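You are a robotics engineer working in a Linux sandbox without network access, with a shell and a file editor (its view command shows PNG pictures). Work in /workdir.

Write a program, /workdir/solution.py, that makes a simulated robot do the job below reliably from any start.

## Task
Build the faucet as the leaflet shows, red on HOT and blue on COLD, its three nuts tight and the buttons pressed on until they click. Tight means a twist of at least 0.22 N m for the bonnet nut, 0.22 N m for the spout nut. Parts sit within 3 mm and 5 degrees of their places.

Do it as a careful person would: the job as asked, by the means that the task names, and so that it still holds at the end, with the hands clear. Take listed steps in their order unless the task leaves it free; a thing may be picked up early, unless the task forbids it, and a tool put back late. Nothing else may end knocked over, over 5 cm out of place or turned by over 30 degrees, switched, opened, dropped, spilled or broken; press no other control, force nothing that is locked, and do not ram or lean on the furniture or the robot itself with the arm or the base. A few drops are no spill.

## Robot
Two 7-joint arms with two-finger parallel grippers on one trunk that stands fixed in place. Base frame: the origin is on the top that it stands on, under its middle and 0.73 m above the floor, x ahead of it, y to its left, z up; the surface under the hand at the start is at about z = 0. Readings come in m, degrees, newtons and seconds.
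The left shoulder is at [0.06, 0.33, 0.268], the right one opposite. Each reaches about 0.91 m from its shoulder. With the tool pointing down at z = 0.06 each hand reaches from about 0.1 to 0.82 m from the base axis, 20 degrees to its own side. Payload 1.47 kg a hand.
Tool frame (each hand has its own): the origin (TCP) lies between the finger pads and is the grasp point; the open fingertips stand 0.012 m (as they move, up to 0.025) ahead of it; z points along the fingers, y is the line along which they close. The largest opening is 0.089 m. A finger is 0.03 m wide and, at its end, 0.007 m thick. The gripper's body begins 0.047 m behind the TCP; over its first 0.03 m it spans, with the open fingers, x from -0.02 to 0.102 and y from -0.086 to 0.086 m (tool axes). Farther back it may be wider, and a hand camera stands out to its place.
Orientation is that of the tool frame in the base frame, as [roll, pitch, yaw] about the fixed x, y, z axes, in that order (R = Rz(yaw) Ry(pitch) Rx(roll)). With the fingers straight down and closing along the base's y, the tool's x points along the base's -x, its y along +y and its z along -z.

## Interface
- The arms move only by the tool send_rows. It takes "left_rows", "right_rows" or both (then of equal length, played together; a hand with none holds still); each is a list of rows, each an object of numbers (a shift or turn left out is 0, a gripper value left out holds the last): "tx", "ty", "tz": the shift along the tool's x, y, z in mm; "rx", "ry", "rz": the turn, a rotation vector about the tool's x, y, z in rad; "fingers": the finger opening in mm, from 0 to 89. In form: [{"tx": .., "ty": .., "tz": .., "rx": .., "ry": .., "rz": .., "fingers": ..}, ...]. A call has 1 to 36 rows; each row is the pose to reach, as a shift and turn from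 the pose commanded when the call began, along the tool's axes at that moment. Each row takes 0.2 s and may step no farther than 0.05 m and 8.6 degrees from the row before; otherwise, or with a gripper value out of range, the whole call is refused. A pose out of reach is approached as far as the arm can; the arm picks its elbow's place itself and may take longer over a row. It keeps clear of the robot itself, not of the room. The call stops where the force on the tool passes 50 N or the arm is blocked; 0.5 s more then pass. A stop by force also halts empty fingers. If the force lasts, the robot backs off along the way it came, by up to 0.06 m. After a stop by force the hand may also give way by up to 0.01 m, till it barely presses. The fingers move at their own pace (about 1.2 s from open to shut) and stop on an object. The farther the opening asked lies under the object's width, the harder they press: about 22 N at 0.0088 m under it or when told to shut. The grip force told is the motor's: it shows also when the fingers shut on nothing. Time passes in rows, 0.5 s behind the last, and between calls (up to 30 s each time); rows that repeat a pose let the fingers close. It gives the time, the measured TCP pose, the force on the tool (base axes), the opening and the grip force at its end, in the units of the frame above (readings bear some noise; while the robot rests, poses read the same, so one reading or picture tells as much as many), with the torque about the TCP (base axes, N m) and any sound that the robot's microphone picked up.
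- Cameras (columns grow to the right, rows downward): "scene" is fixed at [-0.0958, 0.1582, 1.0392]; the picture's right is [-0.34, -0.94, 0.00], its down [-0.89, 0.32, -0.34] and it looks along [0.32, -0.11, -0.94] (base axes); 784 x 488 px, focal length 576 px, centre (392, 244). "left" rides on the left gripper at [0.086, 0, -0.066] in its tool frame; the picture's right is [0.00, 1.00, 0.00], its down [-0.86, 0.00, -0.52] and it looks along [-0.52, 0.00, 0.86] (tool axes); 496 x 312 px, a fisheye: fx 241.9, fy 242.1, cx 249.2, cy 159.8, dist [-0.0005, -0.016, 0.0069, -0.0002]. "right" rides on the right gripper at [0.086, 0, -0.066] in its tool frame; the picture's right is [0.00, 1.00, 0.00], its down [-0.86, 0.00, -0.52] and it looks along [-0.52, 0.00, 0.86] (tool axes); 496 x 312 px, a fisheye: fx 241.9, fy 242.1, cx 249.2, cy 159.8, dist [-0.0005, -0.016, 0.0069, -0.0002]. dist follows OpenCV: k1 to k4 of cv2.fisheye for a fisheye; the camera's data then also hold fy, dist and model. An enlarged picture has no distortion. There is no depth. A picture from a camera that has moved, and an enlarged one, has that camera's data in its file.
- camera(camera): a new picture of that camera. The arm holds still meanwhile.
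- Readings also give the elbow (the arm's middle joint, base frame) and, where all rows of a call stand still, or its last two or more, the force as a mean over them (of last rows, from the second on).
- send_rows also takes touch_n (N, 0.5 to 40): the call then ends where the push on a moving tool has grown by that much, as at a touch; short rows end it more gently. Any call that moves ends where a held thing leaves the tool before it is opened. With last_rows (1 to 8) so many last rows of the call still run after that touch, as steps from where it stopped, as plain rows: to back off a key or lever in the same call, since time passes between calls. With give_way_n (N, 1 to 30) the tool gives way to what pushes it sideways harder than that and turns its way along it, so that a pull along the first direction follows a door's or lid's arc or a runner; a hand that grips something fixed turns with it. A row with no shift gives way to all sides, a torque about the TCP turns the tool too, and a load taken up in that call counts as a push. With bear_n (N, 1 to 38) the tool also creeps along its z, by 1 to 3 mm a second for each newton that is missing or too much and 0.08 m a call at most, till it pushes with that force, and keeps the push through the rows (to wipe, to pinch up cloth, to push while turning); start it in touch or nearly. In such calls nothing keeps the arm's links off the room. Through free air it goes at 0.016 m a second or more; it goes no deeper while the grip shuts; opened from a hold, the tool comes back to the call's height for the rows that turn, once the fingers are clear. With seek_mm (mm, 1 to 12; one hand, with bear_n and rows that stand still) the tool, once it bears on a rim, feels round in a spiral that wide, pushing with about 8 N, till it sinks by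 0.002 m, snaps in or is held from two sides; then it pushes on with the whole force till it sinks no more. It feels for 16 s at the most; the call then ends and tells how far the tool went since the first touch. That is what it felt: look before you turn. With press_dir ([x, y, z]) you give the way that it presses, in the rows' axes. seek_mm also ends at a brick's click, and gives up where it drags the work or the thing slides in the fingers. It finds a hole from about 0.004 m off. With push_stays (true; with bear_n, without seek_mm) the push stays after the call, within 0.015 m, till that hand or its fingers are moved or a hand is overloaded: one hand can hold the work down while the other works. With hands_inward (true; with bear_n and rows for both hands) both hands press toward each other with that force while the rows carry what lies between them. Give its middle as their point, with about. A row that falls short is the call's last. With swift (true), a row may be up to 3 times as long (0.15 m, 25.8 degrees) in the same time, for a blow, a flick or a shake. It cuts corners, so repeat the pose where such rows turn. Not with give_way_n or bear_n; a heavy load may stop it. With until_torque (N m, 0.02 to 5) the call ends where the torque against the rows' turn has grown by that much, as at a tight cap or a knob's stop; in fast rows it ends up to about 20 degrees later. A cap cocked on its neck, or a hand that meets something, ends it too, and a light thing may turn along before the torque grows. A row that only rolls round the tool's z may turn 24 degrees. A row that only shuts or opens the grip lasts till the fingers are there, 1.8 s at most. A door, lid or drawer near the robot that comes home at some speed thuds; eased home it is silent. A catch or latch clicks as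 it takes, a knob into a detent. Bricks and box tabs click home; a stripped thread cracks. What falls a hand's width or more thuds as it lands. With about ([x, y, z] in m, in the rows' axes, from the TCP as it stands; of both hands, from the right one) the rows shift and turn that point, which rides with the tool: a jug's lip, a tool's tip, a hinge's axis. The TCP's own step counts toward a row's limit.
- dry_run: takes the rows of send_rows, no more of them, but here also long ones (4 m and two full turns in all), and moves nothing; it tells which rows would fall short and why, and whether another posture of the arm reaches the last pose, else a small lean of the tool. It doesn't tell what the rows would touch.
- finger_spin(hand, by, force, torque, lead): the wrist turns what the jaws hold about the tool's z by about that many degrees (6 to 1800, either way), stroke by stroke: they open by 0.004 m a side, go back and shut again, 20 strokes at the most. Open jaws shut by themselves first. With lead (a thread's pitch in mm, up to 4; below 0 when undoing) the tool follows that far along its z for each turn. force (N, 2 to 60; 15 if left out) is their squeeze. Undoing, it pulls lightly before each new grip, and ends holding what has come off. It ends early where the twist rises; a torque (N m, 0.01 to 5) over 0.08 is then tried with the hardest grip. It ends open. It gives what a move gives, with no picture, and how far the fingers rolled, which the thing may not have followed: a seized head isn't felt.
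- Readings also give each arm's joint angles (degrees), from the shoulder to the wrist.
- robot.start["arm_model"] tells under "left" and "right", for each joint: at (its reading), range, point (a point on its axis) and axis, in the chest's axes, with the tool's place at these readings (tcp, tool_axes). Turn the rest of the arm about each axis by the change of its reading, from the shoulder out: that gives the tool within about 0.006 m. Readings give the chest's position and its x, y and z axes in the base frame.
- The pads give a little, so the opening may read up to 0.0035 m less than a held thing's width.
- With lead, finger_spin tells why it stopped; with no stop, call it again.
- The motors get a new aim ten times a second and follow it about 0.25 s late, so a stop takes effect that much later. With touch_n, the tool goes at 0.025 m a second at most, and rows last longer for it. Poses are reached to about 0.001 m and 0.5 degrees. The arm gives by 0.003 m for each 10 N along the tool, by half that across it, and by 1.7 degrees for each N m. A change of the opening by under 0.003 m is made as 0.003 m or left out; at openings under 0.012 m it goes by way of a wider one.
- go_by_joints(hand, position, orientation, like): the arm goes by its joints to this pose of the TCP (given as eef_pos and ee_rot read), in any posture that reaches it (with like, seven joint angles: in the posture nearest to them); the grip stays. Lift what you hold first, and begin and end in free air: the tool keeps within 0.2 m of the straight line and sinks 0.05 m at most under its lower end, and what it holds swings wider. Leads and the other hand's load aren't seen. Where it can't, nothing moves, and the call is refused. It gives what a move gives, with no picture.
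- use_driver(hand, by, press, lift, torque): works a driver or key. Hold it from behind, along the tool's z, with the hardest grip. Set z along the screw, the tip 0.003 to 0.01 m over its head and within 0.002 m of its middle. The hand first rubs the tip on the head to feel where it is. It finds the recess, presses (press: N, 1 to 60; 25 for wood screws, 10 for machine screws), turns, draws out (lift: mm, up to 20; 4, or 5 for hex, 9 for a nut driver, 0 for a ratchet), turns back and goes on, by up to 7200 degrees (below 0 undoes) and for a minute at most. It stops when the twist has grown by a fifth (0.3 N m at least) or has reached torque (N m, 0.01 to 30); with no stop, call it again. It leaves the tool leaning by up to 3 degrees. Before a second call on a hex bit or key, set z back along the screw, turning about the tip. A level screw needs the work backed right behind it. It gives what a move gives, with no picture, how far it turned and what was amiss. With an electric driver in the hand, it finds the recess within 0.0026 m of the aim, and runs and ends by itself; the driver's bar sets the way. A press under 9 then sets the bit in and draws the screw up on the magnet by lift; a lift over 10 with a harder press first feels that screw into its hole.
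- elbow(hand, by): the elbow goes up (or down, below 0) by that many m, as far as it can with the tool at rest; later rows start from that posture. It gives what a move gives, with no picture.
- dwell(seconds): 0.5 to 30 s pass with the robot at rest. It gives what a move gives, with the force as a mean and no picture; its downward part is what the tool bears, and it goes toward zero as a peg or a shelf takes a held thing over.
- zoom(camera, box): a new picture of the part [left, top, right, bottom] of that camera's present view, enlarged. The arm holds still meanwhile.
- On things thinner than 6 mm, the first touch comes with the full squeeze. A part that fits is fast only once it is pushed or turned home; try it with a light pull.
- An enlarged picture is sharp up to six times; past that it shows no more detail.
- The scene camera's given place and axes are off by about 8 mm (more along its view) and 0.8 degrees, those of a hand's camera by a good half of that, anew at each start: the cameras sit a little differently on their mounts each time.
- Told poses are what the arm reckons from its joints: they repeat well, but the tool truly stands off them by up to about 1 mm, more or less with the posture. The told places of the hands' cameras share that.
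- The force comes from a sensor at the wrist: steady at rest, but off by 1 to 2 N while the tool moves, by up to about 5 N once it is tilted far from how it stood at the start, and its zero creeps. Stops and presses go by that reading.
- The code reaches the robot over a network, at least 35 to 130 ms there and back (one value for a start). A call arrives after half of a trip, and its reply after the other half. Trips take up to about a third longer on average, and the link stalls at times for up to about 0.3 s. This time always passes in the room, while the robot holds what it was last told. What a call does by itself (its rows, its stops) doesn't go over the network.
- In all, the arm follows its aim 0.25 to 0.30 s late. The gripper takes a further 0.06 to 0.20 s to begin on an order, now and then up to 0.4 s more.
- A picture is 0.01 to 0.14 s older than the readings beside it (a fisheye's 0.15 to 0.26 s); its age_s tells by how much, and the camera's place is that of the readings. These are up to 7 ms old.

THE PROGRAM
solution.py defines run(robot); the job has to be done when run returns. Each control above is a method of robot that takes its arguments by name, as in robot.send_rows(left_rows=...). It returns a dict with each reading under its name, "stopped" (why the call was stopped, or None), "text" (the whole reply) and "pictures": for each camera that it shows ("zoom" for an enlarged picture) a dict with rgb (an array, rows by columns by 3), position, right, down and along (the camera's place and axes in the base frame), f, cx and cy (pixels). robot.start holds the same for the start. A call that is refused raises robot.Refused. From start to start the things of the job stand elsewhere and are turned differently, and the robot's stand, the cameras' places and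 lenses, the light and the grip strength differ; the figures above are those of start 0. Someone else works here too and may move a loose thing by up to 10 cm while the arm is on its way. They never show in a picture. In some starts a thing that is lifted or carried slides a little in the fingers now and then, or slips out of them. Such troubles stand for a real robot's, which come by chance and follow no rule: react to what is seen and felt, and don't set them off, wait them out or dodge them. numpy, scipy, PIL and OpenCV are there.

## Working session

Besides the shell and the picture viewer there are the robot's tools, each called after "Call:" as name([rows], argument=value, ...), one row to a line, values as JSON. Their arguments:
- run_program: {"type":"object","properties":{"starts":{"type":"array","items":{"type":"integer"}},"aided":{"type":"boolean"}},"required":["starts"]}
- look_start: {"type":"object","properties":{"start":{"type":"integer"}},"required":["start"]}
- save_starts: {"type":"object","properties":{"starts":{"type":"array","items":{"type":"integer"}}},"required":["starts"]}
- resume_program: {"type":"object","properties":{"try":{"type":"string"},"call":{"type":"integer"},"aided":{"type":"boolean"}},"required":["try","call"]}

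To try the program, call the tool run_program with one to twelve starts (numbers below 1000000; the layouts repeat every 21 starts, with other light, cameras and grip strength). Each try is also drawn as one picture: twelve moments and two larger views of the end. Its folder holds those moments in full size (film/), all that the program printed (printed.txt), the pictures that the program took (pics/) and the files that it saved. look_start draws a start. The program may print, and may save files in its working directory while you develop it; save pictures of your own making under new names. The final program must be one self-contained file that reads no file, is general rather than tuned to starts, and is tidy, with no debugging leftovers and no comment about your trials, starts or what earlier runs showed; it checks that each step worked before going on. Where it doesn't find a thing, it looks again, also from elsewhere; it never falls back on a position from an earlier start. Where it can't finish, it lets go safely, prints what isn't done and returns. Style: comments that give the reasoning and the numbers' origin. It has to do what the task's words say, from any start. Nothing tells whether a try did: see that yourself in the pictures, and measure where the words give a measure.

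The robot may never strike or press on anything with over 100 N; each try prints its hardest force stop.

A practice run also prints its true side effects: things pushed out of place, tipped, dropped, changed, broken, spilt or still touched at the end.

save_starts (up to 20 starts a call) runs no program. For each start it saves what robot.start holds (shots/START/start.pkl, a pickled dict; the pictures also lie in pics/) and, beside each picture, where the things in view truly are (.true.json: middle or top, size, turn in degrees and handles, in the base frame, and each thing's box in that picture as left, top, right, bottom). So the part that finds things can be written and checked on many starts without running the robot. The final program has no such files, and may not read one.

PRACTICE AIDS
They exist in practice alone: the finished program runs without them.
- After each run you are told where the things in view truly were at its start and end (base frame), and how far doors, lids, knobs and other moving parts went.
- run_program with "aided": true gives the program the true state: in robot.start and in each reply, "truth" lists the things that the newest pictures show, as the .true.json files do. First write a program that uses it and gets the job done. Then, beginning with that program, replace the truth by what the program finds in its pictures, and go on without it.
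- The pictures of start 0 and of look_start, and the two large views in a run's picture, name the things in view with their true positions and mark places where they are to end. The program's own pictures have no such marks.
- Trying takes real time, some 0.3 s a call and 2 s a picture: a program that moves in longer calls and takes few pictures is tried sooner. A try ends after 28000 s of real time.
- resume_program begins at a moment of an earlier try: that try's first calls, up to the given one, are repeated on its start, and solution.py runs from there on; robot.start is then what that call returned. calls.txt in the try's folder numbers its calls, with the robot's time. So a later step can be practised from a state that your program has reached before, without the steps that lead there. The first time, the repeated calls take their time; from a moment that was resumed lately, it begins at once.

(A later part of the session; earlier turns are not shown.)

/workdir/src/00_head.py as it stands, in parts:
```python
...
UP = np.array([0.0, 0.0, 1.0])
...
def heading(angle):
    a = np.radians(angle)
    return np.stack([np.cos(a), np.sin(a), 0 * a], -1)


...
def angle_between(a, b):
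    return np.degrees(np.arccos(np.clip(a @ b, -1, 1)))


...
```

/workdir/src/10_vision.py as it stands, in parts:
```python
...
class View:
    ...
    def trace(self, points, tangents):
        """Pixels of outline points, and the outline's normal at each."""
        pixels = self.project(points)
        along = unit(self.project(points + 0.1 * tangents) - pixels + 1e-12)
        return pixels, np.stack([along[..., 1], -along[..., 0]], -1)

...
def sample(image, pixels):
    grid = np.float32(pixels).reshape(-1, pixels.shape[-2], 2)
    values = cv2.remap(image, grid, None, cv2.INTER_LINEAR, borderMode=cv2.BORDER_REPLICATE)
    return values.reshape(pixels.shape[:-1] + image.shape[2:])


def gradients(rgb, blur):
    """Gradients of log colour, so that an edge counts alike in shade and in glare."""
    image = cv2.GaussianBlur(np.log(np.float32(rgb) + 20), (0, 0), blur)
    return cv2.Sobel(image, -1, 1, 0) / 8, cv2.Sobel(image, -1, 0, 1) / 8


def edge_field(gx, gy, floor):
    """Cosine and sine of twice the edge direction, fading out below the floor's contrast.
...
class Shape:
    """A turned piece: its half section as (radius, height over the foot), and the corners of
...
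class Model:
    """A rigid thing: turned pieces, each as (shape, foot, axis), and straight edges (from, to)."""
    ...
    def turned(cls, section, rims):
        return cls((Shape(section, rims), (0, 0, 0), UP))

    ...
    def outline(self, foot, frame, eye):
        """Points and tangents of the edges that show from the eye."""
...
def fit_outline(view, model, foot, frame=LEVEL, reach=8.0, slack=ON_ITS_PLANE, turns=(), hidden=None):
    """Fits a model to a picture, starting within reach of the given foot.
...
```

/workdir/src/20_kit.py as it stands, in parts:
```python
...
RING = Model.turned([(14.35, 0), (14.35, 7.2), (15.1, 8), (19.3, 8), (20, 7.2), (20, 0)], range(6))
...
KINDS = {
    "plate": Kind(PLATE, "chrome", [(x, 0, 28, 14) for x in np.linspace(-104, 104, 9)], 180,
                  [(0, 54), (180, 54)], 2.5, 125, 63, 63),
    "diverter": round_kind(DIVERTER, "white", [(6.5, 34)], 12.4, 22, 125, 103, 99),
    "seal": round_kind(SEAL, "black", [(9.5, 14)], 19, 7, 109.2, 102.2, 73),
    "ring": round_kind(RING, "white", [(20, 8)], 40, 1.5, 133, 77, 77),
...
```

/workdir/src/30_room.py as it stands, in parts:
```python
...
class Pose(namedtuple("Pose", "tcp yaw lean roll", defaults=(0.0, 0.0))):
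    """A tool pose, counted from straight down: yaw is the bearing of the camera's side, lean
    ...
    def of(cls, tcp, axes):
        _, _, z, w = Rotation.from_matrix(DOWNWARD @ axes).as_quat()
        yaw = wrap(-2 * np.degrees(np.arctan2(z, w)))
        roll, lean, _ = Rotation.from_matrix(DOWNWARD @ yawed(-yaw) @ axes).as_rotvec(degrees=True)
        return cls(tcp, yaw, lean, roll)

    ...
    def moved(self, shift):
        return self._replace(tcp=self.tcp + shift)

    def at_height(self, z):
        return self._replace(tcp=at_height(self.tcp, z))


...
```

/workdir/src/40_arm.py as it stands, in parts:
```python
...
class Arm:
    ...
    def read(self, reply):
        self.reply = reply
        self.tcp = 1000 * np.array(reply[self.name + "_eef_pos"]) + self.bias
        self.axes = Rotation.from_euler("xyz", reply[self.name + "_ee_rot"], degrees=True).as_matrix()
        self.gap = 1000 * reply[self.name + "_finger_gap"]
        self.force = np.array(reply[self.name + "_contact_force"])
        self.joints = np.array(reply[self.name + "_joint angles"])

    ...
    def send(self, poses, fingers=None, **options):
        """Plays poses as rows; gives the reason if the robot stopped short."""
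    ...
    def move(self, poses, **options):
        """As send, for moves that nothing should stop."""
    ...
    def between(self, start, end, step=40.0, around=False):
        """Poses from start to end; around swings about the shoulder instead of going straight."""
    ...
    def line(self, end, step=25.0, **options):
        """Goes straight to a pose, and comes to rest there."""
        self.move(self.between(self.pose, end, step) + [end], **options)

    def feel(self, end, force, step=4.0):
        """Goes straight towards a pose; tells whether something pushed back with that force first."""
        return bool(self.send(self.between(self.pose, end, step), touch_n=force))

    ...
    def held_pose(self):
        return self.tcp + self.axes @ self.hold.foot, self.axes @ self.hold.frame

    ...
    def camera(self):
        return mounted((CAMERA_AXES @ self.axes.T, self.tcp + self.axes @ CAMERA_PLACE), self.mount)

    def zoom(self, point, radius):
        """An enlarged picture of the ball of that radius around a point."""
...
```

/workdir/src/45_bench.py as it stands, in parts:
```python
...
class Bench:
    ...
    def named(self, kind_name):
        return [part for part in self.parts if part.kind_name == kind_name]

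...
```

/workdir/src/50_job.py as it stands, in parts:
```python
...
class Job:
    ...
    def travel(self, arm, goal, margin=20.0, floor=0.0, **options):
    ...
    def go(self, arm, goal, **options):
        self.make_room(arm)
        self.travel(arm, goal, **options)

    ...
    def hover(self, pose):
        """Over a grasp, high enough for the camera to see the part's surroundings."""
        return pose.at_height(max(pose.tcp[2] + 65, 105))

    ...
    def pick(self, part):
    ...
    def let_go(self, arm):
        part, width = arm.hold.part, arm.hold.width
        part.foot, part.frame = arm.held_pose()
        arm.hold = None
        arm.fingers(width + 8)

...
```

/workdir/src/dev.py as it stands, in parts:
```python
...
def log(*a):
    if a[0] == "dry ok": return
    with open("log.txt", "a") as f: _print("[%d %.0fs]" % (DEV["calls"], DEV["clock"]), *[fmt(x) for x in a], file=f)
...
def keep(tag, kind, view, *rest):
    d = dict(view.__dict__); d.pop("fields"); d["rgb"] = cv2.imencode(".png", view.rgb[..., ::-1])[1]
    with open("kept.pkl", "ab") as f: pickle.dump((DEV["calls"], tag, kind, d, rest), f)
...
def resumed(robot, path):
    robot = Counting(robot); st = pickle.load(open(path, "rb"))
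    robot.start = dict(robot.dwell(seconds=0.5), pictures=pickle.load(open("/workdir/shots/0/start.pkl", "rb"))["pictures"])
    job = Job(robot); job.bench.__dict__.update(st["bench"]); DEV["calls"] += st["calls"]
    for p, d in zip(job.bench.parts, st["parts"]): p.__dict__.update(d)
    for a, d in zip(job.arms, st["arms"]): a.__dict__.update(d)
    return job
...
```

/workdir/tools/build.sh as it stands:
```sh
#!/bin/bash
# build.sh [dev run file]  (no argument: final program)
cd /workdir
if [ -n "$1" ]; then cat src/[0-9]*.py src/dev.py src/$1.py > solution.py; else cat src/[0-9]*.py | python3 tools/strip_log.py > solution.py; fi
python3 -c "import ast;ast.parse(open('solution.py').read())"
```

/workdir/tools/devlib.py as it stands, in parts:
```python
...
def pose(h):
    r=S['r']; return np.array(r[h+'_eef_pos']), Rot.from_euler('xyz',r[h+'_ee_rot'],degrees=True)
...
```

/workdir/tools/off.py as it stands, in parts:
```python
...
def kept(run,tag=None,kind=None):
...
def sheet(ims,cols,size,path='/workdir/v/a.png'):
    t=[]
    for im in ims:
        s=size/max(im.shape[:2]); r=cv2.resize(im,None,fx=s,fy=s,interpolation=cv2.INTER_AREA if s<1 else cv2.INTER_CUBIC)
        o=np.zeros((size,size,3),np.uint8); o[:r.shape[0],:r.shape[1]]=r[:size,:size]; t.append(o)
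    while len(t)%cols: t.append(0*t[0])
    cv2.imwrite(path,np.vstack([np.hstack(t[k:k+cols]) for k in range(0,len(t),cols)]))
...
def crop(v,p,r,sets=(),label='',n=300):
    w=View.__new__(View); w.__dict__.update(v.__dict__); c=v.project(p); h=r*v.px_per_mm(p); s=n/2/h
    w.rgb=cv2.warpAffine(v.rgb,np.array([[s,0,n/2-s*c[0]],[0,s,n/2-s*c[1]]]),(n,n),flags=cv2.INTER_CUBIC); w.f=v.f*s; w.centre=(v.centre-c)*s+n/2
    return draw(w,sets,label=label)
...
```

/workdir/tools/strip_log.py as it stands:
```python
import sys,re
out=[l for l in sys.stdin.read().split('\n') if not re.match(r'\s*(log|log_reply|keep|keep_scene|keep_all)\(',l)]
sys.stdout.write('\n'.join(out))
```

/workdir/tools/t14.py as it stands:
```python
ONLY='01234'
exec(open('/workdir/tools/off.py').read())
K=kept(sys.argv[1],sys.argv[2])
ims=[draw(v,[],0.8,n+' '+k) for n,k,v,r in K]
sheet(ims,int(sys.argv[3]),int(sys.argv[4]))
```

View /workdir/runs/029_start3/film.png

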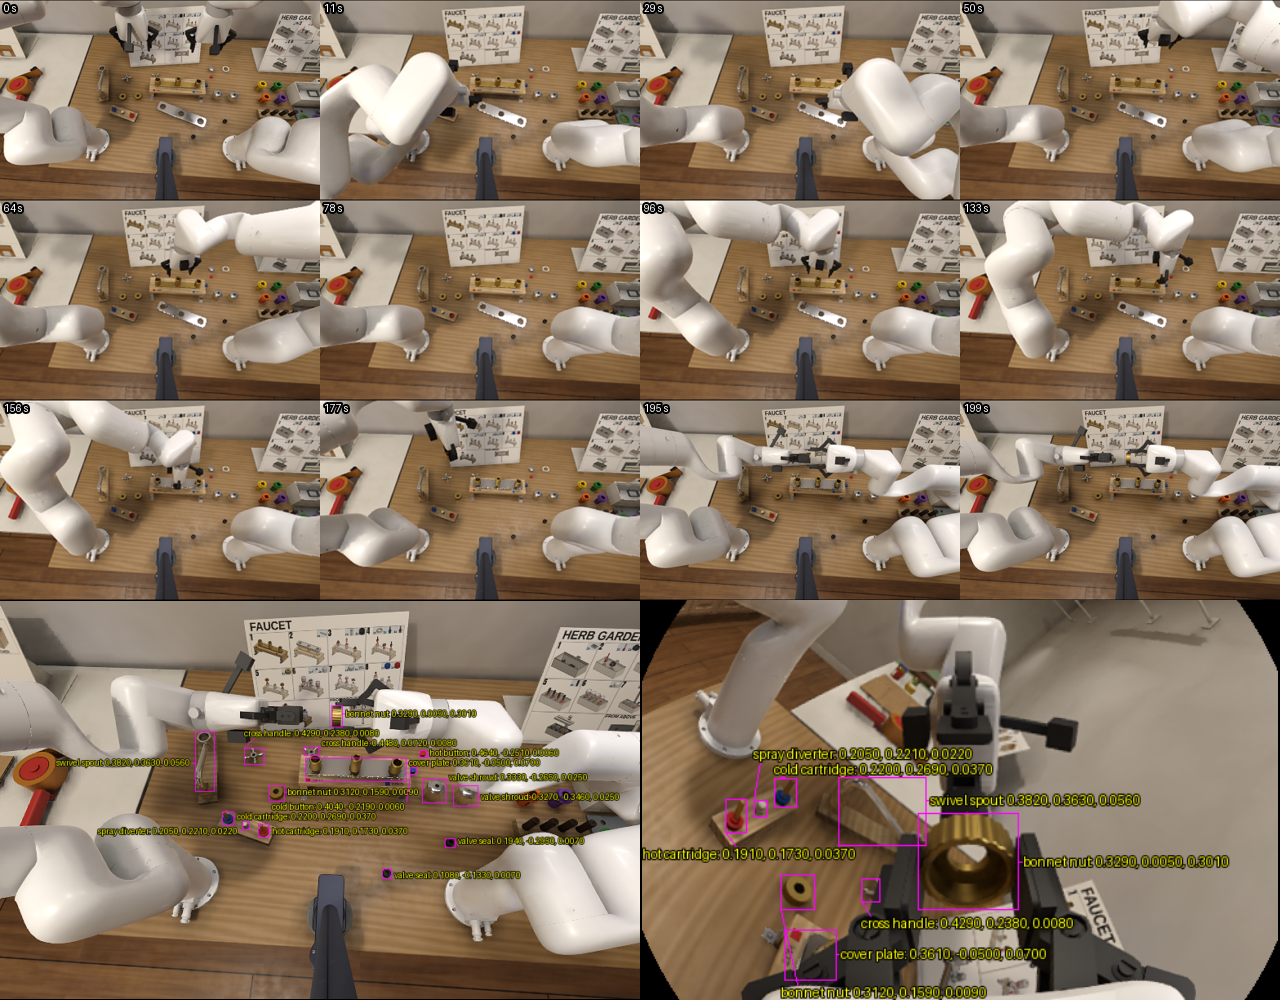

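View /workdir/v/a.png

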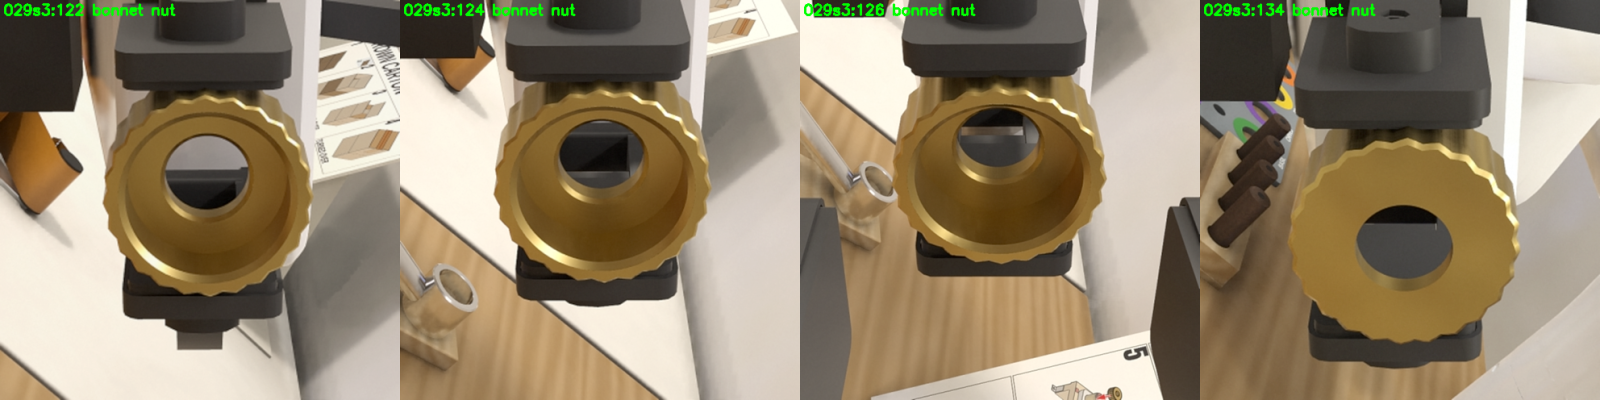

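```bash
cd /workdir
cat > src/dev_x.py <<'EOF'


def facing(arm, spin, skew=0):
    z = heading(-90 * arm.side + skew)
    x = np.cos(np.radians(spin)) * UP + np.sin(np.radians(spin)) * heading(skew)
    return np.column_stack([x, np.cross(z, x), z])

def run(robot):
    job = resumed(robot, "/workdir/runs/027_start3/state_102.pkl"); robot = job.robot
    L, R = job.arms
    P = np.array([330.0, 0, 300])
    for name in ("diverter", "cartridge", "handle", "spout", "seal", "ring", "shroud", "spout nut", "button"):
      try:
        part = job.bench.named(name)[0]
        A = job.pick(part); B = R if A is L else L; home = A.pose; frame0 = part.frame
        for arm, spin, back in ((A, 0, 0), (B, 0, 130)):
            axes = facing(arm, spin)
            goal = Pose.of(P - (back + 24) * axes[:, 2], axes)
            if arm is A and name == "spout": goal = goal.moved(-70 * UP - 30 * axes[:, 2])
            perch = Pose(at_height(goal.tcp + [0, 120 * arm.side, 0], 330), -60 * arm.side)
            job.travel(arm, perch, fingers=None if arm.hold else 70)
            arm.move(arm.between(arm.pose, goal, 30) + [goal])
            log("at", arm.tcp, arm.joints)
        foot, frame = A.held_pose(); r = max(part.radius, part.height / 3) + 8 + 20 * (name == "handle")
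        keep("under", name, B.zoom(foot, r), foot, frame)
        B.line(B.pose.moved(60 * B.axes[:, 2]))
        keep("under", name, B.zoom(foot, r), foot, frame)
        B.line(B.pose.moved(-40 * B.axes[:, 2]))
        if name != "spout":
            A.line(Pose(P + 20 * UP + 50 * UP, -90 * A.side))
            foot, frame = A.held_pose()
            keep("under", name, B.zoom(foot + frame[:, 2] * part.height / 2, max(r, part.height / 2 + 5)), foot, frame)
        for arm in (B, A):
            arm.line(Pose(np.array([330, 200 * arm.side, 350.0]), -60 * arm.side), 30)
        job.go(A, home); A.feel(home.moved(-31 * UP), 4); job.let_go(A); A.line(job.hover(A.pose))
      except Trouble as t:
        log("T", name, t)
        for arm in (B, A):
            arm.hold = None
            arm.send(arm.between(arm.pose, Pose(np.array([330, 200 * arm.side, 350.0]), -60 * arm.side), 30))
EOF
tools/build.sh dev_x
```

```text
(no output)
```

Call:
resume_program(try="027_start3", call=102, aided=true)

```text
start 3: the program ran to its end; ended at 625 s after 271 calls; force stops 0; side effects: none; picture: runs/030_start3/film.png
truly, at the start (base frame, m): cover plate middle [0.221, -0.075, 0.007], turned -110.0 degrees; valve seal middle [0.108, -0.133, 0.007], turned -126.0 degrees; hot cartridge middle [0.191, 0.173, 0.037], turned -107.0 degrees; valve shroud middle [0.333, -0.265, 0.025], turned -87.0 degrees; cross handle middle [0.448, 0.072, 0.008], turned -36.0 degrees; valve seal middle [0.194, -0.295, 0.007], turned -91.0 degrees; cold cartridge middle [0.22, 0.269, 0.037], turned -107.0 degrees; valve shroud middle [0.327, -0.346, 0.025], turned -71.0 degrees; cross handle middle [0.429, 0.238, 0.008], turned -71.0 degrees; spray diverter middle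 [0.205, 0.221, 0.022], turned -107.0 degrees; bearing ring middle [0.525, -0.343, 0.004], turned -73.0 degrees; swivel spout middle [0.382, 0.363, 0.056], turned -77.0 degrees; bonnet nut middle [0.312, 0.159, 0.009], turned -73.0 degrees; hot button middle [0.464, -0.251, 0.006], turned -119.0 degrees; bonnet nut middle [0.304, 0.241, 0.009], turned -69.0 degrees; cold button middle [0.404, -0.219, 0.006], turned -83.0 degrees
truly, at the end (base frame, m): cover plate middle [0.361, -0.05, 0.07], turned -90.0 degrees; valve seal middle [0.108, -0.133, 0.007], turned -124.0 degrees; hot cartridge middle [0.191, 0.173, 0.037], turned -107.0 degrees; valve shroud middle [0.334, -0.264, 0.025], turned -87.0 degrees; cross handle middle [0.448, 0.072, 0.008], turned -36.0 degrees; valve seal middle [0.194, -0.295, 0.007], turned -91.0 degrees; cold cartridge middle [0.219, 0.269, 0.037], turned -107.0 degrees; valve shroud middle [0.327, -0.346, 0.025], turned -71.0 degrees; cross handle middle [0.429, 0.237, 0.008], turned -71.0 degrees; spray diverter middle [0.204, 0.221, 0.022], turned -107.0 degrees; bearing ring middle [0.526, -0.342, 0.004], turned -74.0 degrees; swivel spout middle [0.382, 0.363, 0.056], turned -77.0 degrees; bonnet nut middle [0.312, 0.159, 0.009], turned -73.0 degrees; hot button middle [0.464, -0.252, 0.006], turned -119.0 degrees; bonnet nut middle [0.304, 0.241, 0.009], turned -69.0 degrees; cold button middle [0.404, -0.219, 0.006], turned -83.0 degrees
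```

```bash
cd /workdir && grep -a " at \| T \|reply" runs/030_start3/log.txt | cut -c1-200; python3 tools/t14.py 030 under 7 280
```

```text
[115 180s] at [331.2  23.9 299.9] [  99.1  -81.9  -71.3  164.4   46.2    6.5 -116.2]
[118 188s] at [ 330.5 -154.1  299.6] [  51.9  -51.1  -63.5  162.2   55.    61.1 -124.1]
[145 229s] at [329.8  24.  300.6] [ 99.3 -88.2 -81.1 167.9   5.7   2.6 -86.5]
[148 237s] at [ 329.1 -154.4  300.3] [  52.2  -52.   -64.1  162.1   53.9   61.  -123.3]
[175 280s] at [330.6  23.6 300. ] [100.2 -90.9 -89.3 166.9 -24.1   3.1 -65.4]
[178 288s] at [ 329.1 -153.9  300.2] [  52.7  -52.6  -64.2  162.2   53.7   60.3 -122.9]
[205 330s] at [329.8  54.  229.8] [  87.4 -105.1 -112.3  165.1  -53.2   18.9  -60.7]
[208 338s] at [ 329. -154.  299.] [  52.8  -53.2  -64.7  162.5   53.2   59.8 -122.8]
[235 386s] at [329.5 -23.9 300.4] [  73.7  -37.7  -52.7  158.8   90.2   50.7 -141.2]
[238 394s] at [330.4 153.6 299.6] [  64.5 -102.1  -88.9  166.7  -16.3   40.6  -71.1]
[265 440s] at [329.7 -23.5 299.1] [  99.6  -83.8  -73.1  165.3   39.2    4.7 -111.4]
[268 447s] at [329.9 153.1 300. ] [  64.4 -102.1  -89.3  166.5  -16.3   40.8  -71.4]
[295 491s] at [330.1 -23.8 300.1] [ 99.9 -89.8 -86.1 167.2 -10.4   2.9 -75.5]
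[298 498s] at [329.7 154.1 300. ] [  64.4 -102.   -89.1  166.4  -16.1   41.1  -71.7]
[325 541s] at [329.7 -23.8 300. ] [100.9 -95.  -94.2 164.5 -44.2   6.1 -50.9]
[328 548s] at [329.1 153.2 300.3] [  64.3 -102.8  -89.8  166.5  -17.2   41.1  -70.7]
[355 591s] at [329.4 -23.4 299.4] [ 101.  -103.5  -98.   161.5  -66.3   12.7  -34.9]
[358 599s] at [329.4 154.6 299.8] [  64.2 -102.7  -89.6  166.4  -17.2   41.4  -70.7]
```

View /workdir/v/a.png

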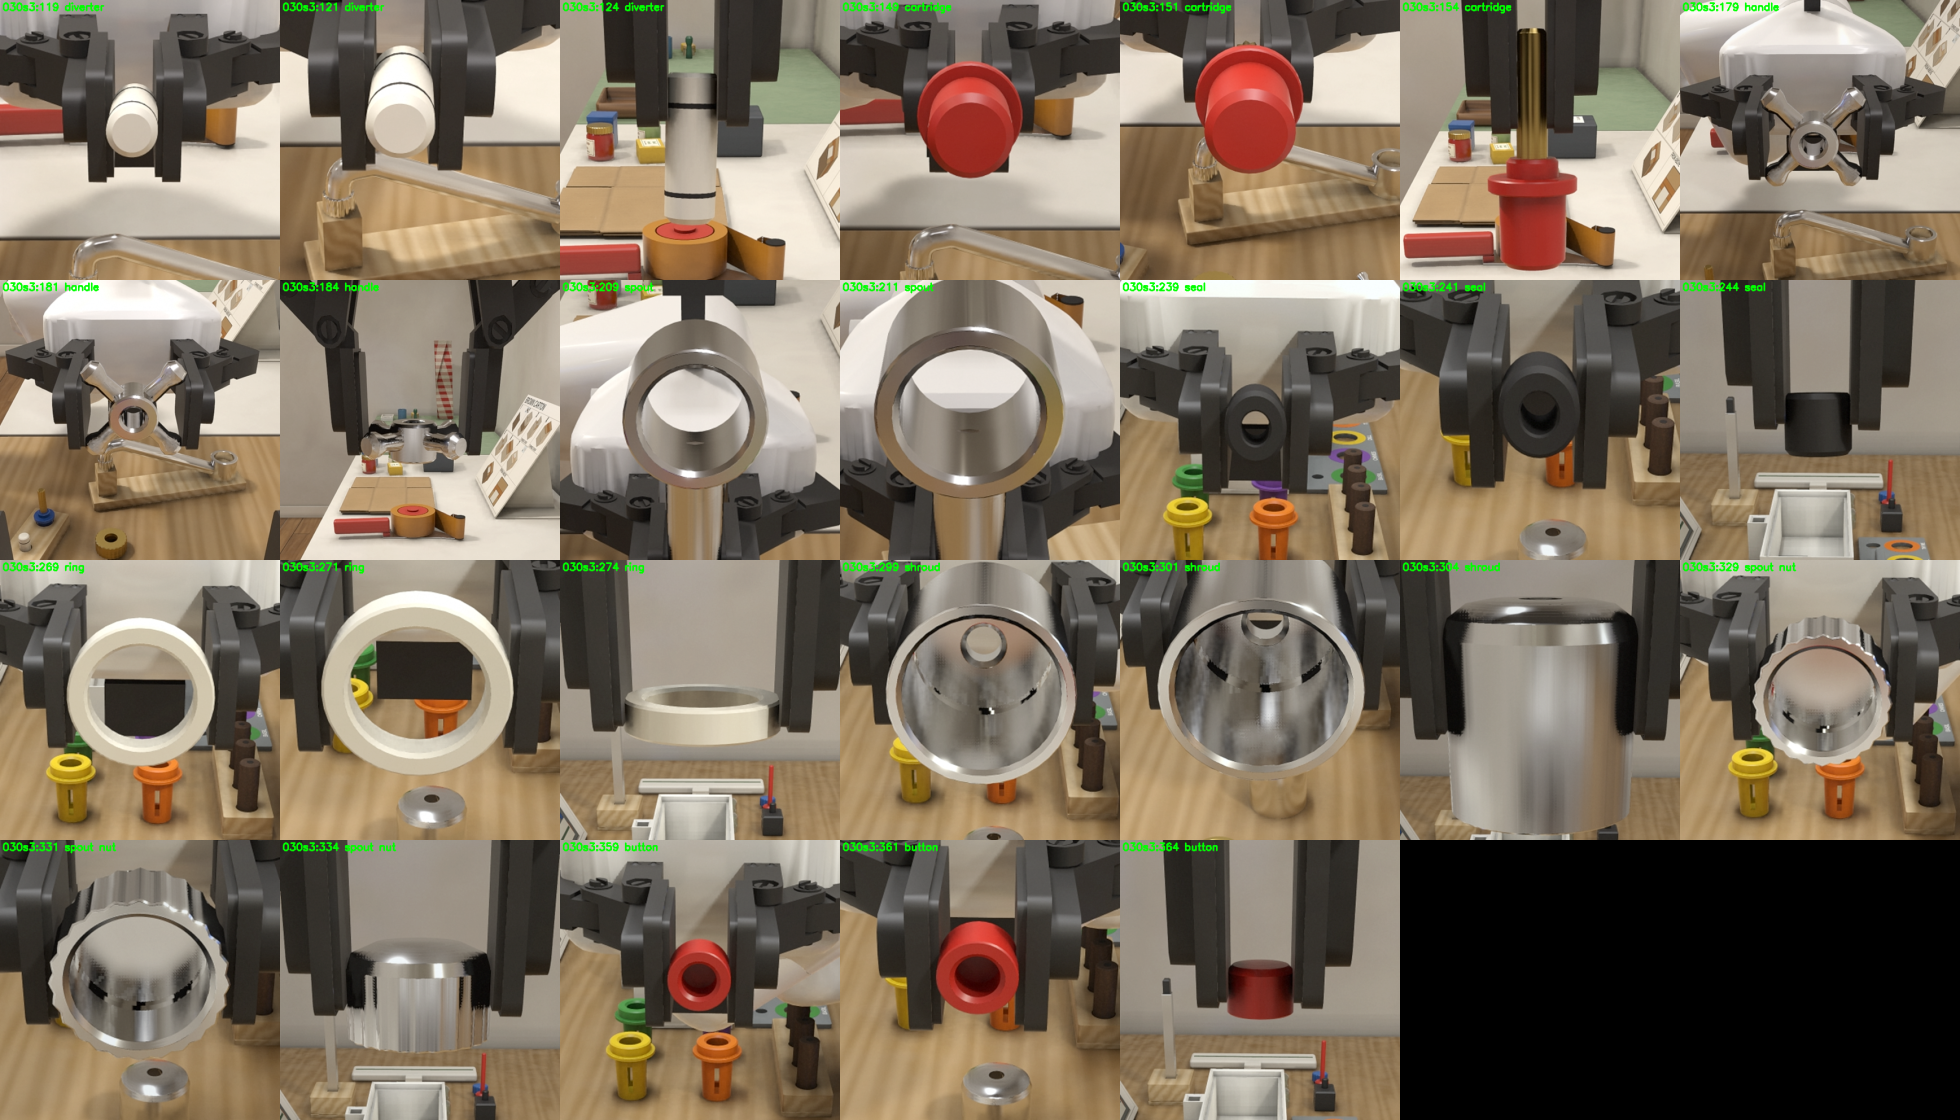

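```bash
cd /workdir && cat > tools/t15.py <<'EOF'
ONLY='01234'
exec(open('/workdir/tools/off.py').read())
K=kept('029','under')[:3]+kept('030','under')
M={'bonnet nut':Model.turned([(15,1.5),(15,13),(8.1,13),(8.1,17),(18.4,17),(19,16),(19,0),(16.5,0)],(0,3,6,7)),
'diverter':Model.turned([(0,34),(5.2,34),(6.2,32.9),(6.2,1.6),(4.6,0),(0,0)],(1,2,3,4)),
'cartridge':Model.turned([(0, 64), (3.3, 64), (4, 62.5), (4, 31), (6.6, 31), (7.5, 30), (7.5, 25.5),(12.3, 25.5), (13, 24.7), (13, 22), (9.7, 22), (9.7, 1.6),(8.1,0), (0, 0)], (1, 4, 5, 7, 8, 9,11,12)),
'handle':Model((Shape([(4.3, 1.5), (4.3, 15.4), (4.9, 16), (9.3, 16), (10.5, 14.4), (10.5, 1),(9.5,0),(5.8,0)], (0,2, 3, 4,5,6,7)),(0,0,0),UP)),
'spout':Model((Shape([(14.5, 1.5), (14.5, 30.2), (15.2, 31), (18.6, 31), (19.4, 29.8), (19.4, 0.8),(18.6,0),(16,0)], (0,1, 2, 3, 4, 5,6,7)),(0,0,0),UP)),
'seal':Model.turned([(4.4, 1), (4.4, 13.4), (4.8, 14), (8.7, 14), (9.5, 12.8), (9.5, 1.6),(7.9,0),(5,0)], (0,2, 3, 4, 5,6,7)),
'ring':RING,
'shroud':Model.turned([(5.2, 46), (5.2, 50), (14, 48.6), (22.3, 45.8), (24, 43), (24, 0.6),(23.4,0), (22, 0),(20.5,1.5),(20.5,46)], (1, 3, 5,6,7,8)),
'spout nut':Model.turned([(0, 22), (10, 21.5), (16.9, 20.3), (18.3, 18.4), (18.3, 0), (15.6, 0),(14.1,1.5),(14.1,16),(0,16)], (2, 3, 4,5,6)),
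'button':Model.turned([(0, 12), (7, 12), (8.5, 9.8), (8.5, 0.6),(7.9,0),(5.4,0),(4.1,1.3),(4.1,8), (0, 8)], (1, 2, 3,4,5,6))}
ims=[];import collections;acc=collections.defaultdict(list);n=collections.Counter()
for name,k,v,(foot,frame) in K:
    n[k]+=1
    if k not in sys.argv[1].split(','): continue
    f=fit_outline(v,M[k],foot,frame,4,np.diag([3,3,3.]),[frame[:,0],frame[:,1]])
    _print(name,k,'%.2f'%f.score,(f.foot-foot)@frame,'%.1f'%angle_between(f.frame[:,2],frame[:,2]))
    r=max(KINDS[k].hull[0][2],KINDS[k].hull[0][3]/2)+3
    if k=='handle': r=14
    if n[k]>=2: ims.append(crop(v,f.foot+f.frame[:,2]*(KINDS[k].hull[0][3]/2 if n[k]==3 and k!='bonnet nut' else 2),r,[(M[k].outline(f.foot,f.frame,v.eye)[0][::2],(0,255,0))],k,480))
    if n[k]<3 or k=='bonnet nut':
        E=edge_field(*gradients(v.rgb,0.8),0.02); a=np.arange(0,360,5.)
        rs=np.arange(3,25,0.1); zs=np.arange(-0.5,3,0.25); S=np.zeros((len(zs),len(rs)))
        for i,z in enumerate(zs):
            for j,r in enumerate(rs):
                p,nm=v.trace(f.foot+(r*heading(a)+z*UP)@f.frame.T,heading(a+90)@f.frame.T)
                g=gradients(v.rgb,0.8) if i+j==0 else g
                S[i,j]=np.mean(np.minimum(np.linalg.norm(sample(g[0],p)*nm[:,:1]+sample(g[1],p)*nm[:,1:],axis=-1),0.06))
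        acc[k].append(S)
for k,S in acc.items():
    S=np.mean(S,0); pk=(S==ndimage.maximum_filter(S,(5,5)))&(S>0.45*S.max())
    _print(k,[(round(rs[j],1),zs[i],round(S[i,j]/S.max(),2)) for j,i in zip(*np.nonzero(pk.T))])
sheet(ims,4,480)
EOF
OMP_NUM_THREADS=1 python3 tools/t15.py "diverter,handle,seal,button" | sed 's/np.float64//g'; cp v/a.png v/b.png; OMP_NUM_THREADS=1 python3 tools/t15.py "bonnet nut,cartridge,spout,shroud,spout nut,ring" | sed 's/np.float64//g'
```

```text
030s3:119 diverter 0.86 [ 1.  -3.8 -2.6] 1.8
030s3:121 diverter 0.84 [ 1.  -4.3 -1.9] 1.6
030s3:124 diverter 0.65 [-0.1 -3.1 -0.8] 2.0
030s3:179 handle 0.55 [-0.7 -3.5 -1.2] 0.8
030s3:181 handle 0.53 [ 0.2 -4.  -1.9] 2.1
030s3:184 handle 0.42 [-1.7 -2.  -0.7] 0.2
030s3:239 seal 0.51 [0.9 1.1 0.7] 1.9
030s3:241 seal 0.48 [1.2 1.3 0.8] 0.4
030s3:244 seal 0.47 [ 1.6 -1.6  0.7] 0.2
030s3:359 button 0.79 [ 1.4  0.  -1.2] 1.4
030s3:361 button 0.71 [ 1.5 -0.7 -1.4] 1.8
030s3:364 button 0.64 [-2.1 -0.5 -0.6] 0.5
diverter [((4.6), (0.0), (1.0)), ((6.5), (2.75), (0.92)), ((7.1), (2.75), (0.68)), ((7.6), (1.0), (0.58)), ((7.9), (0.0), (0.56))]
handle [((4.0), (-0.5), (0.9)), ((4.7), (1.0), (0.96)), ((5.2), (2.75), (0.99)), ((6.3), (0.5), (1.0)), ((9.6), (-0.5), (0.92)), ((10.5), (1.25), (0.95)), ((13.0), (-0.5), (0.48)), ((18.2), (2.75), (0.48)), ((21.1), (-0.5), (0.45)), ((22.9), (-0.5), (0.45)), ((22.9), (1.0), (0.45))]
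seal [((3.0), (-0.5), (0.65)), ((3.5), (-0.5), (0.79)), ((3.8), (2.5), (1.0)), ((7.5), (2.75), (0.47)), ((8.3), (0.0), (0.83)), ((9.3), (2.75), (0.82)), ((9.5), (1.75), (0.8)), ((14.3), (-0.25), (0.48)), ((14.5), (1.25), (0.46)), ((14.6), (2.25), (0.46)), ((16.1), (-0.25), (0.46)), ((16.4), (-0.5), (0.46)), ((20.4), (2.0), (0.47)), ((20.8), (2.75), (0.49))]
button [((3.1), (0.0), (0.49)), ((4.5), (1.25), (1.0)), ((4.5), (2.75), (0.95)), ((4.6), (1.0), (1.0)), ((4.6), (1.25), (1.0)), ((4.6), (1.5), (1.0)), ((4.7), (1.0), (1.0)), ((4.7), (1.25), (1.0)), ((4.7), (1.5), (1.0)), ((4.7), (1.75), (1.0)), ((4.8), (1.0), (1.0)), ((4.8), (1.25), (1.0)), ((5.7), (0.25), (0.9)), ((7.1), (2.75), (0.47)), ((8.3), (0.0), (0.96)), ((9.7), (1.0), (0.6)), ((9.7), (2.75), (0.73)), ((20.9), (0.25), (0.48))]
029s3:122 bonnet nut 0.81 [-1.  -2.  -1.7] 1.4
029s3:124 bonnet nut 0.81 [-1.2 -2.3 -0.9] 0.3
029s3:126 bonnet nut 0.77 [-1.  -2.5 -0.8] 0.7
030s3:149 cartridge 0.87 [-0.3 -3.  -1. ] 0.4
030s3:151 cartridge 0.88 [ 0.1 -2.9 -0.4] 0.4
030s3:154 cartridge 0.70 [-1.6 -1.7 -0.7] 0.2
030s3:209 spout 0.85 [-1.6  1.9 -1.9] 0.5
030s3:211 spout 0.72 [-1.4  2.7 -0.9] 0.7
030s3:269 ring 0.79 [ 1.1 -0.3  1.5] 6.0
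030s3:271 ring 0.84 [ 0.8 -0.8  1.1] 0.7
030s3:274 ring 0.71 [-1.4  0.  -0.3] 0.0
030s3:299 shroud 0.72 [ 0.8 -0.3  1.2] 0.7
030s3:301 shroud 0.66 [ 0.9 -0.4  1.1] 0.3
030s3:304 shroud 0.68 [ 0.1 -0.2 -0.4] 0.2
030s3:329 spout nut 0.66 [-1.3 -0.7  2.4] 1.9
030s3:331 spout nut 0.63 [-0.6 -1.   0.8] 1.0
030s3:334 spout nut 0.42 [-4.2 -1.4 -0.7] 0.5
bonnet nut [((3.0), (2.75), (0.58)), ((3.9), (2.0), (0.56)), ((4.4), (0.25), (0.49)), ((5.4), (2.5), (0.51)), ((15.3), (1.0), (1.0)), ((16.5), (0.0), (0.98)), ((18.4), (2.75), (0.63)), ((18.7), (0.0), (0.98)), ((18.9), (0.75), (0.99)), ((21.4), (2.75), (0.46))]
cartridge [((8.0), (-0.25), (0.98)), ((9.7), (1.5), (1.0))]
spout [((14.4), (1.0), (0.93)), ((15.0), (2.5), (0.71)), ((15.8), (-0.25), (1.0)), ((19.2), (-0.5), (0.92)), ((19.6), (0.5), (0.94))]
ring [((10.8), (-0.5), (0.52)), ((11.7), (1.0), (0.6)), ((12.1), (0.25), (0.58)), ((12.6), (2.5), (0.66)), ((14.0), (2.75), (0.7)), ((14.4), (0.25), (1.0)), ((15.4), (-0.5), (0.91)), ((19.4), (-0.5), (0.98)), ((19.9), (0.25), (0.96)), ((20.4), (1.25), (0.98)), ((21.0), (-0.25), (0.71)), ((21.3), (2.75), (0.82)), ((22.7), (-0.5), (0.45))]
shroud [((3.2), (-0.25), (0.51)), ((3.5), (-0.5), (0.5)), ((4.5), (1.75), (0.45)), ((16.0), (0.25), (0.49)), ((16.9), (1.0), (0.5)), ((17.0), (2.25), (0.52)), ((18.2), (2.25), (0.48)), ((20.3), (1.5), (1.0)), ((21.6), (0.25), (0.95)), ((23.4), (2.75), (0.51)), ((24.0), (0.75), (0.96))]
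spout nut [((13.6), (0.0), (0.54)), ((14.4), (1.5), (1.0)), ((15.6), (0.25), (0.92)), ((16.8), (2.75), (0.47)), ((18.0), (0.5), (0.92)), ((19.7), (0.75), (0.49)), ((20.3), (1.5), (0.45)), ((20.3), (2.75), (0.46))]
```

View /workdir/v/b.png

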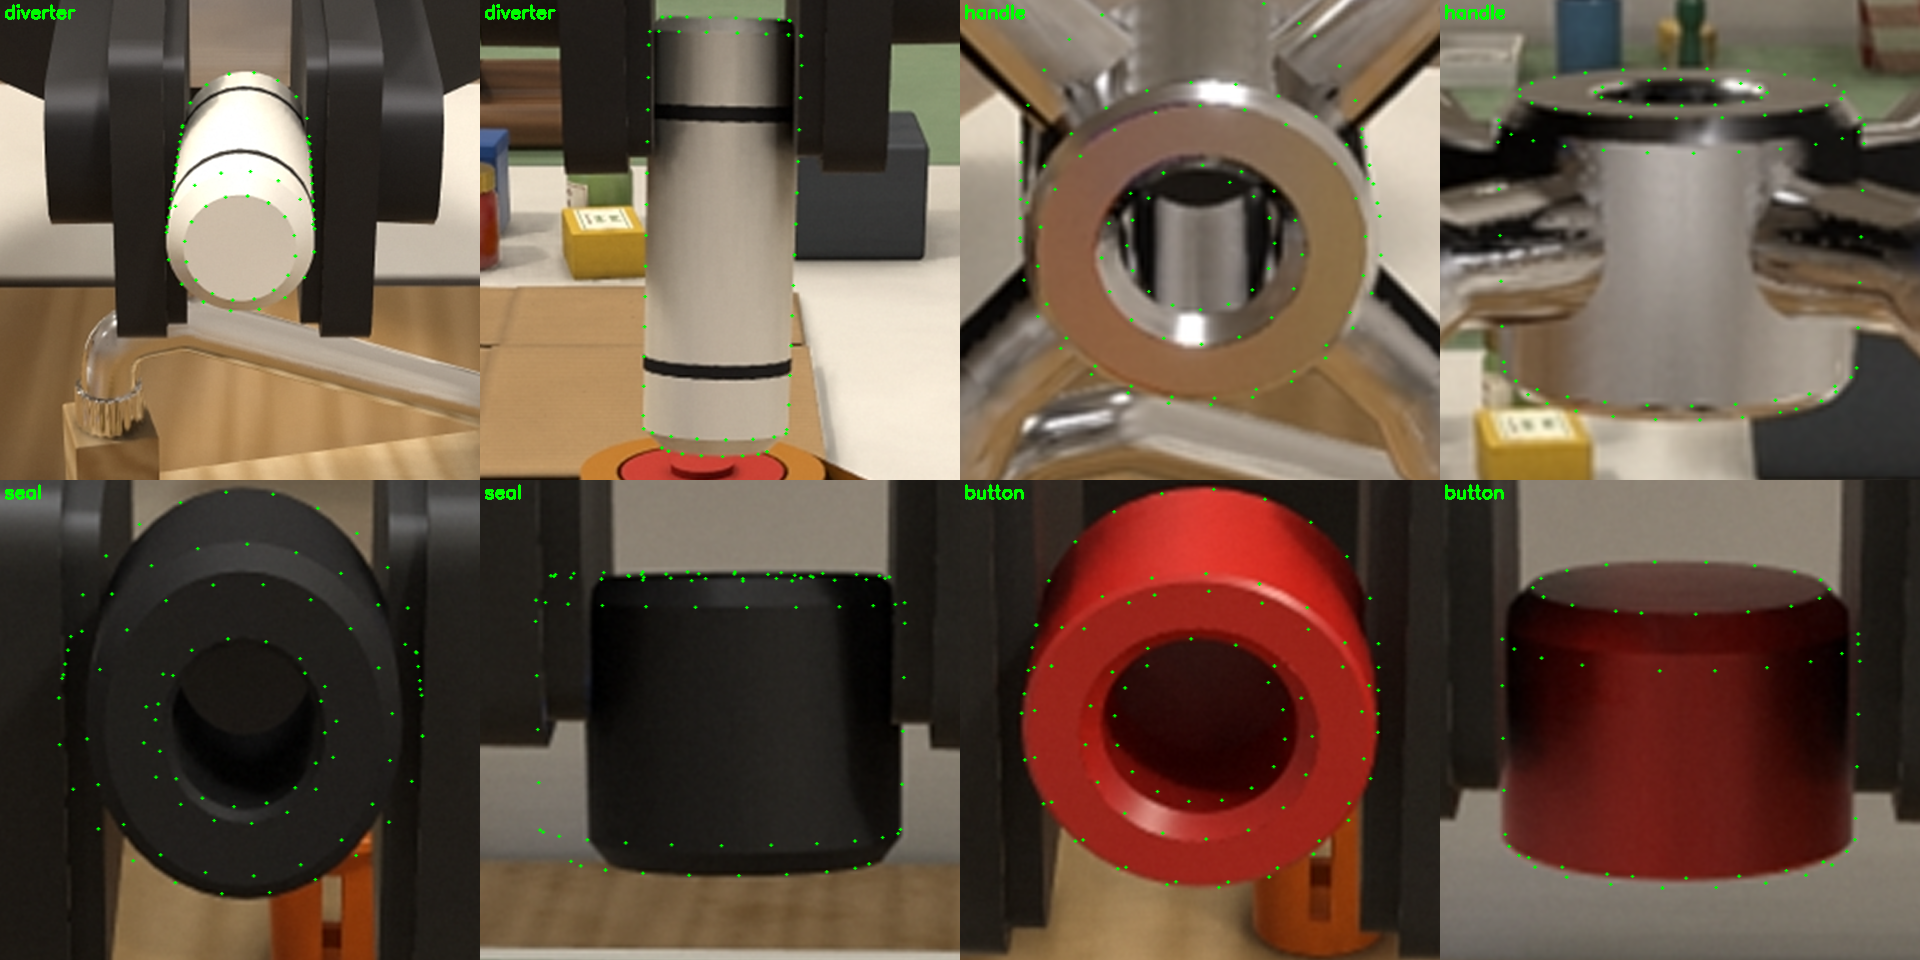

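```bash
cd /workdir && cat > tools/t16.py <<'EOF'
ONLY='01234'
exec(open('/workdir/tools/off.py').read())
for s in (2,3,7,11,13,15):
    d='/workdir/runs/028_start%d/'%s
    st=pickle.load(open(sorted(glob.glob(d+'state_*'))[0],'rb')); mid=st['bench']['middle']
    out,T=pickle.load(open(d+'drops.pkl','rb'))
    line=[]
    for t in T:
        c=np.array(t['centre'])*1000; z=t['foot_top_z'][0]*1000; r=c-mid
        tag=''
        if abs(r[0])<50 and abs(r[1])<150: tag='UNDER' if z<40 else 'ON'
        if z>2 or tag or (t['tilt']%90>3 and t['tilt']%90<87 and abs(t['tilt']-81)>2): line.append('%s rel(%d %d) z%d tilt%d %s'%(t['name'],r[0],r[1],z,t['tilt'],tag))
    _print(s,len(T),'; '.join(line))
_print(T[0])
EOF
python3 tools/t16.py
```

```text
2 16 cold cartridge rel(-122 297) z4 tilt55 ; spray diverter rel(-25 110) z-2 tilt90 UNDER; swivel spout rel(-89 185) z-13 tilt96 ; hot button rel(38 -164) z50 tilt0 ; bonnet nut rel(-35 180) z-5 tilt34 
3 16 cover plate rel(0 0) z63 tilt0 ON; hot cartridge rel(-156 221) z9 tilt96 ; swivel spout rel(38 208) z-23 tilt8 ; cold button rel(0 -101) z73 tilt0 ON
7 16 swivel spout rel(-29 373) z13 tilt7 ; bonnet nut rel(-4 339) z-3 tilt152 
11 16 cover plate rel(0 0) z63 tilt0 ON; swivel spout rel(58 254) z-13 tilt96 ; hot button rel(133 -44) z-2 tilt146 
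13 16 hot cartridge rel(-42 159) z-9 tilt95 ; spray diverter rel(-39 72) z-2 tilt90 UNDER; swivel spout rel(1 229) z-40 tilt14 
15 16 valve seal rel(-89 -82) z4 tilt90 ; hot cartridge rel(-118 102) z-4 tilt39 ; cold cartridge rel(-94 96) z-5 tilt73 ; spray diverter rel(-92 -20) z-1 tilt101 ; swivel spout rel(19 258) z-40 tilt14 
{'name': 'cover plate', 'centre': [0.273, -0.071, 0.008], 'size': [0.258, 0.054, 0.014], 'yaw': -86.0, 'tilt': 179, 'foot_top_z': [0.0, 0.016]}
```

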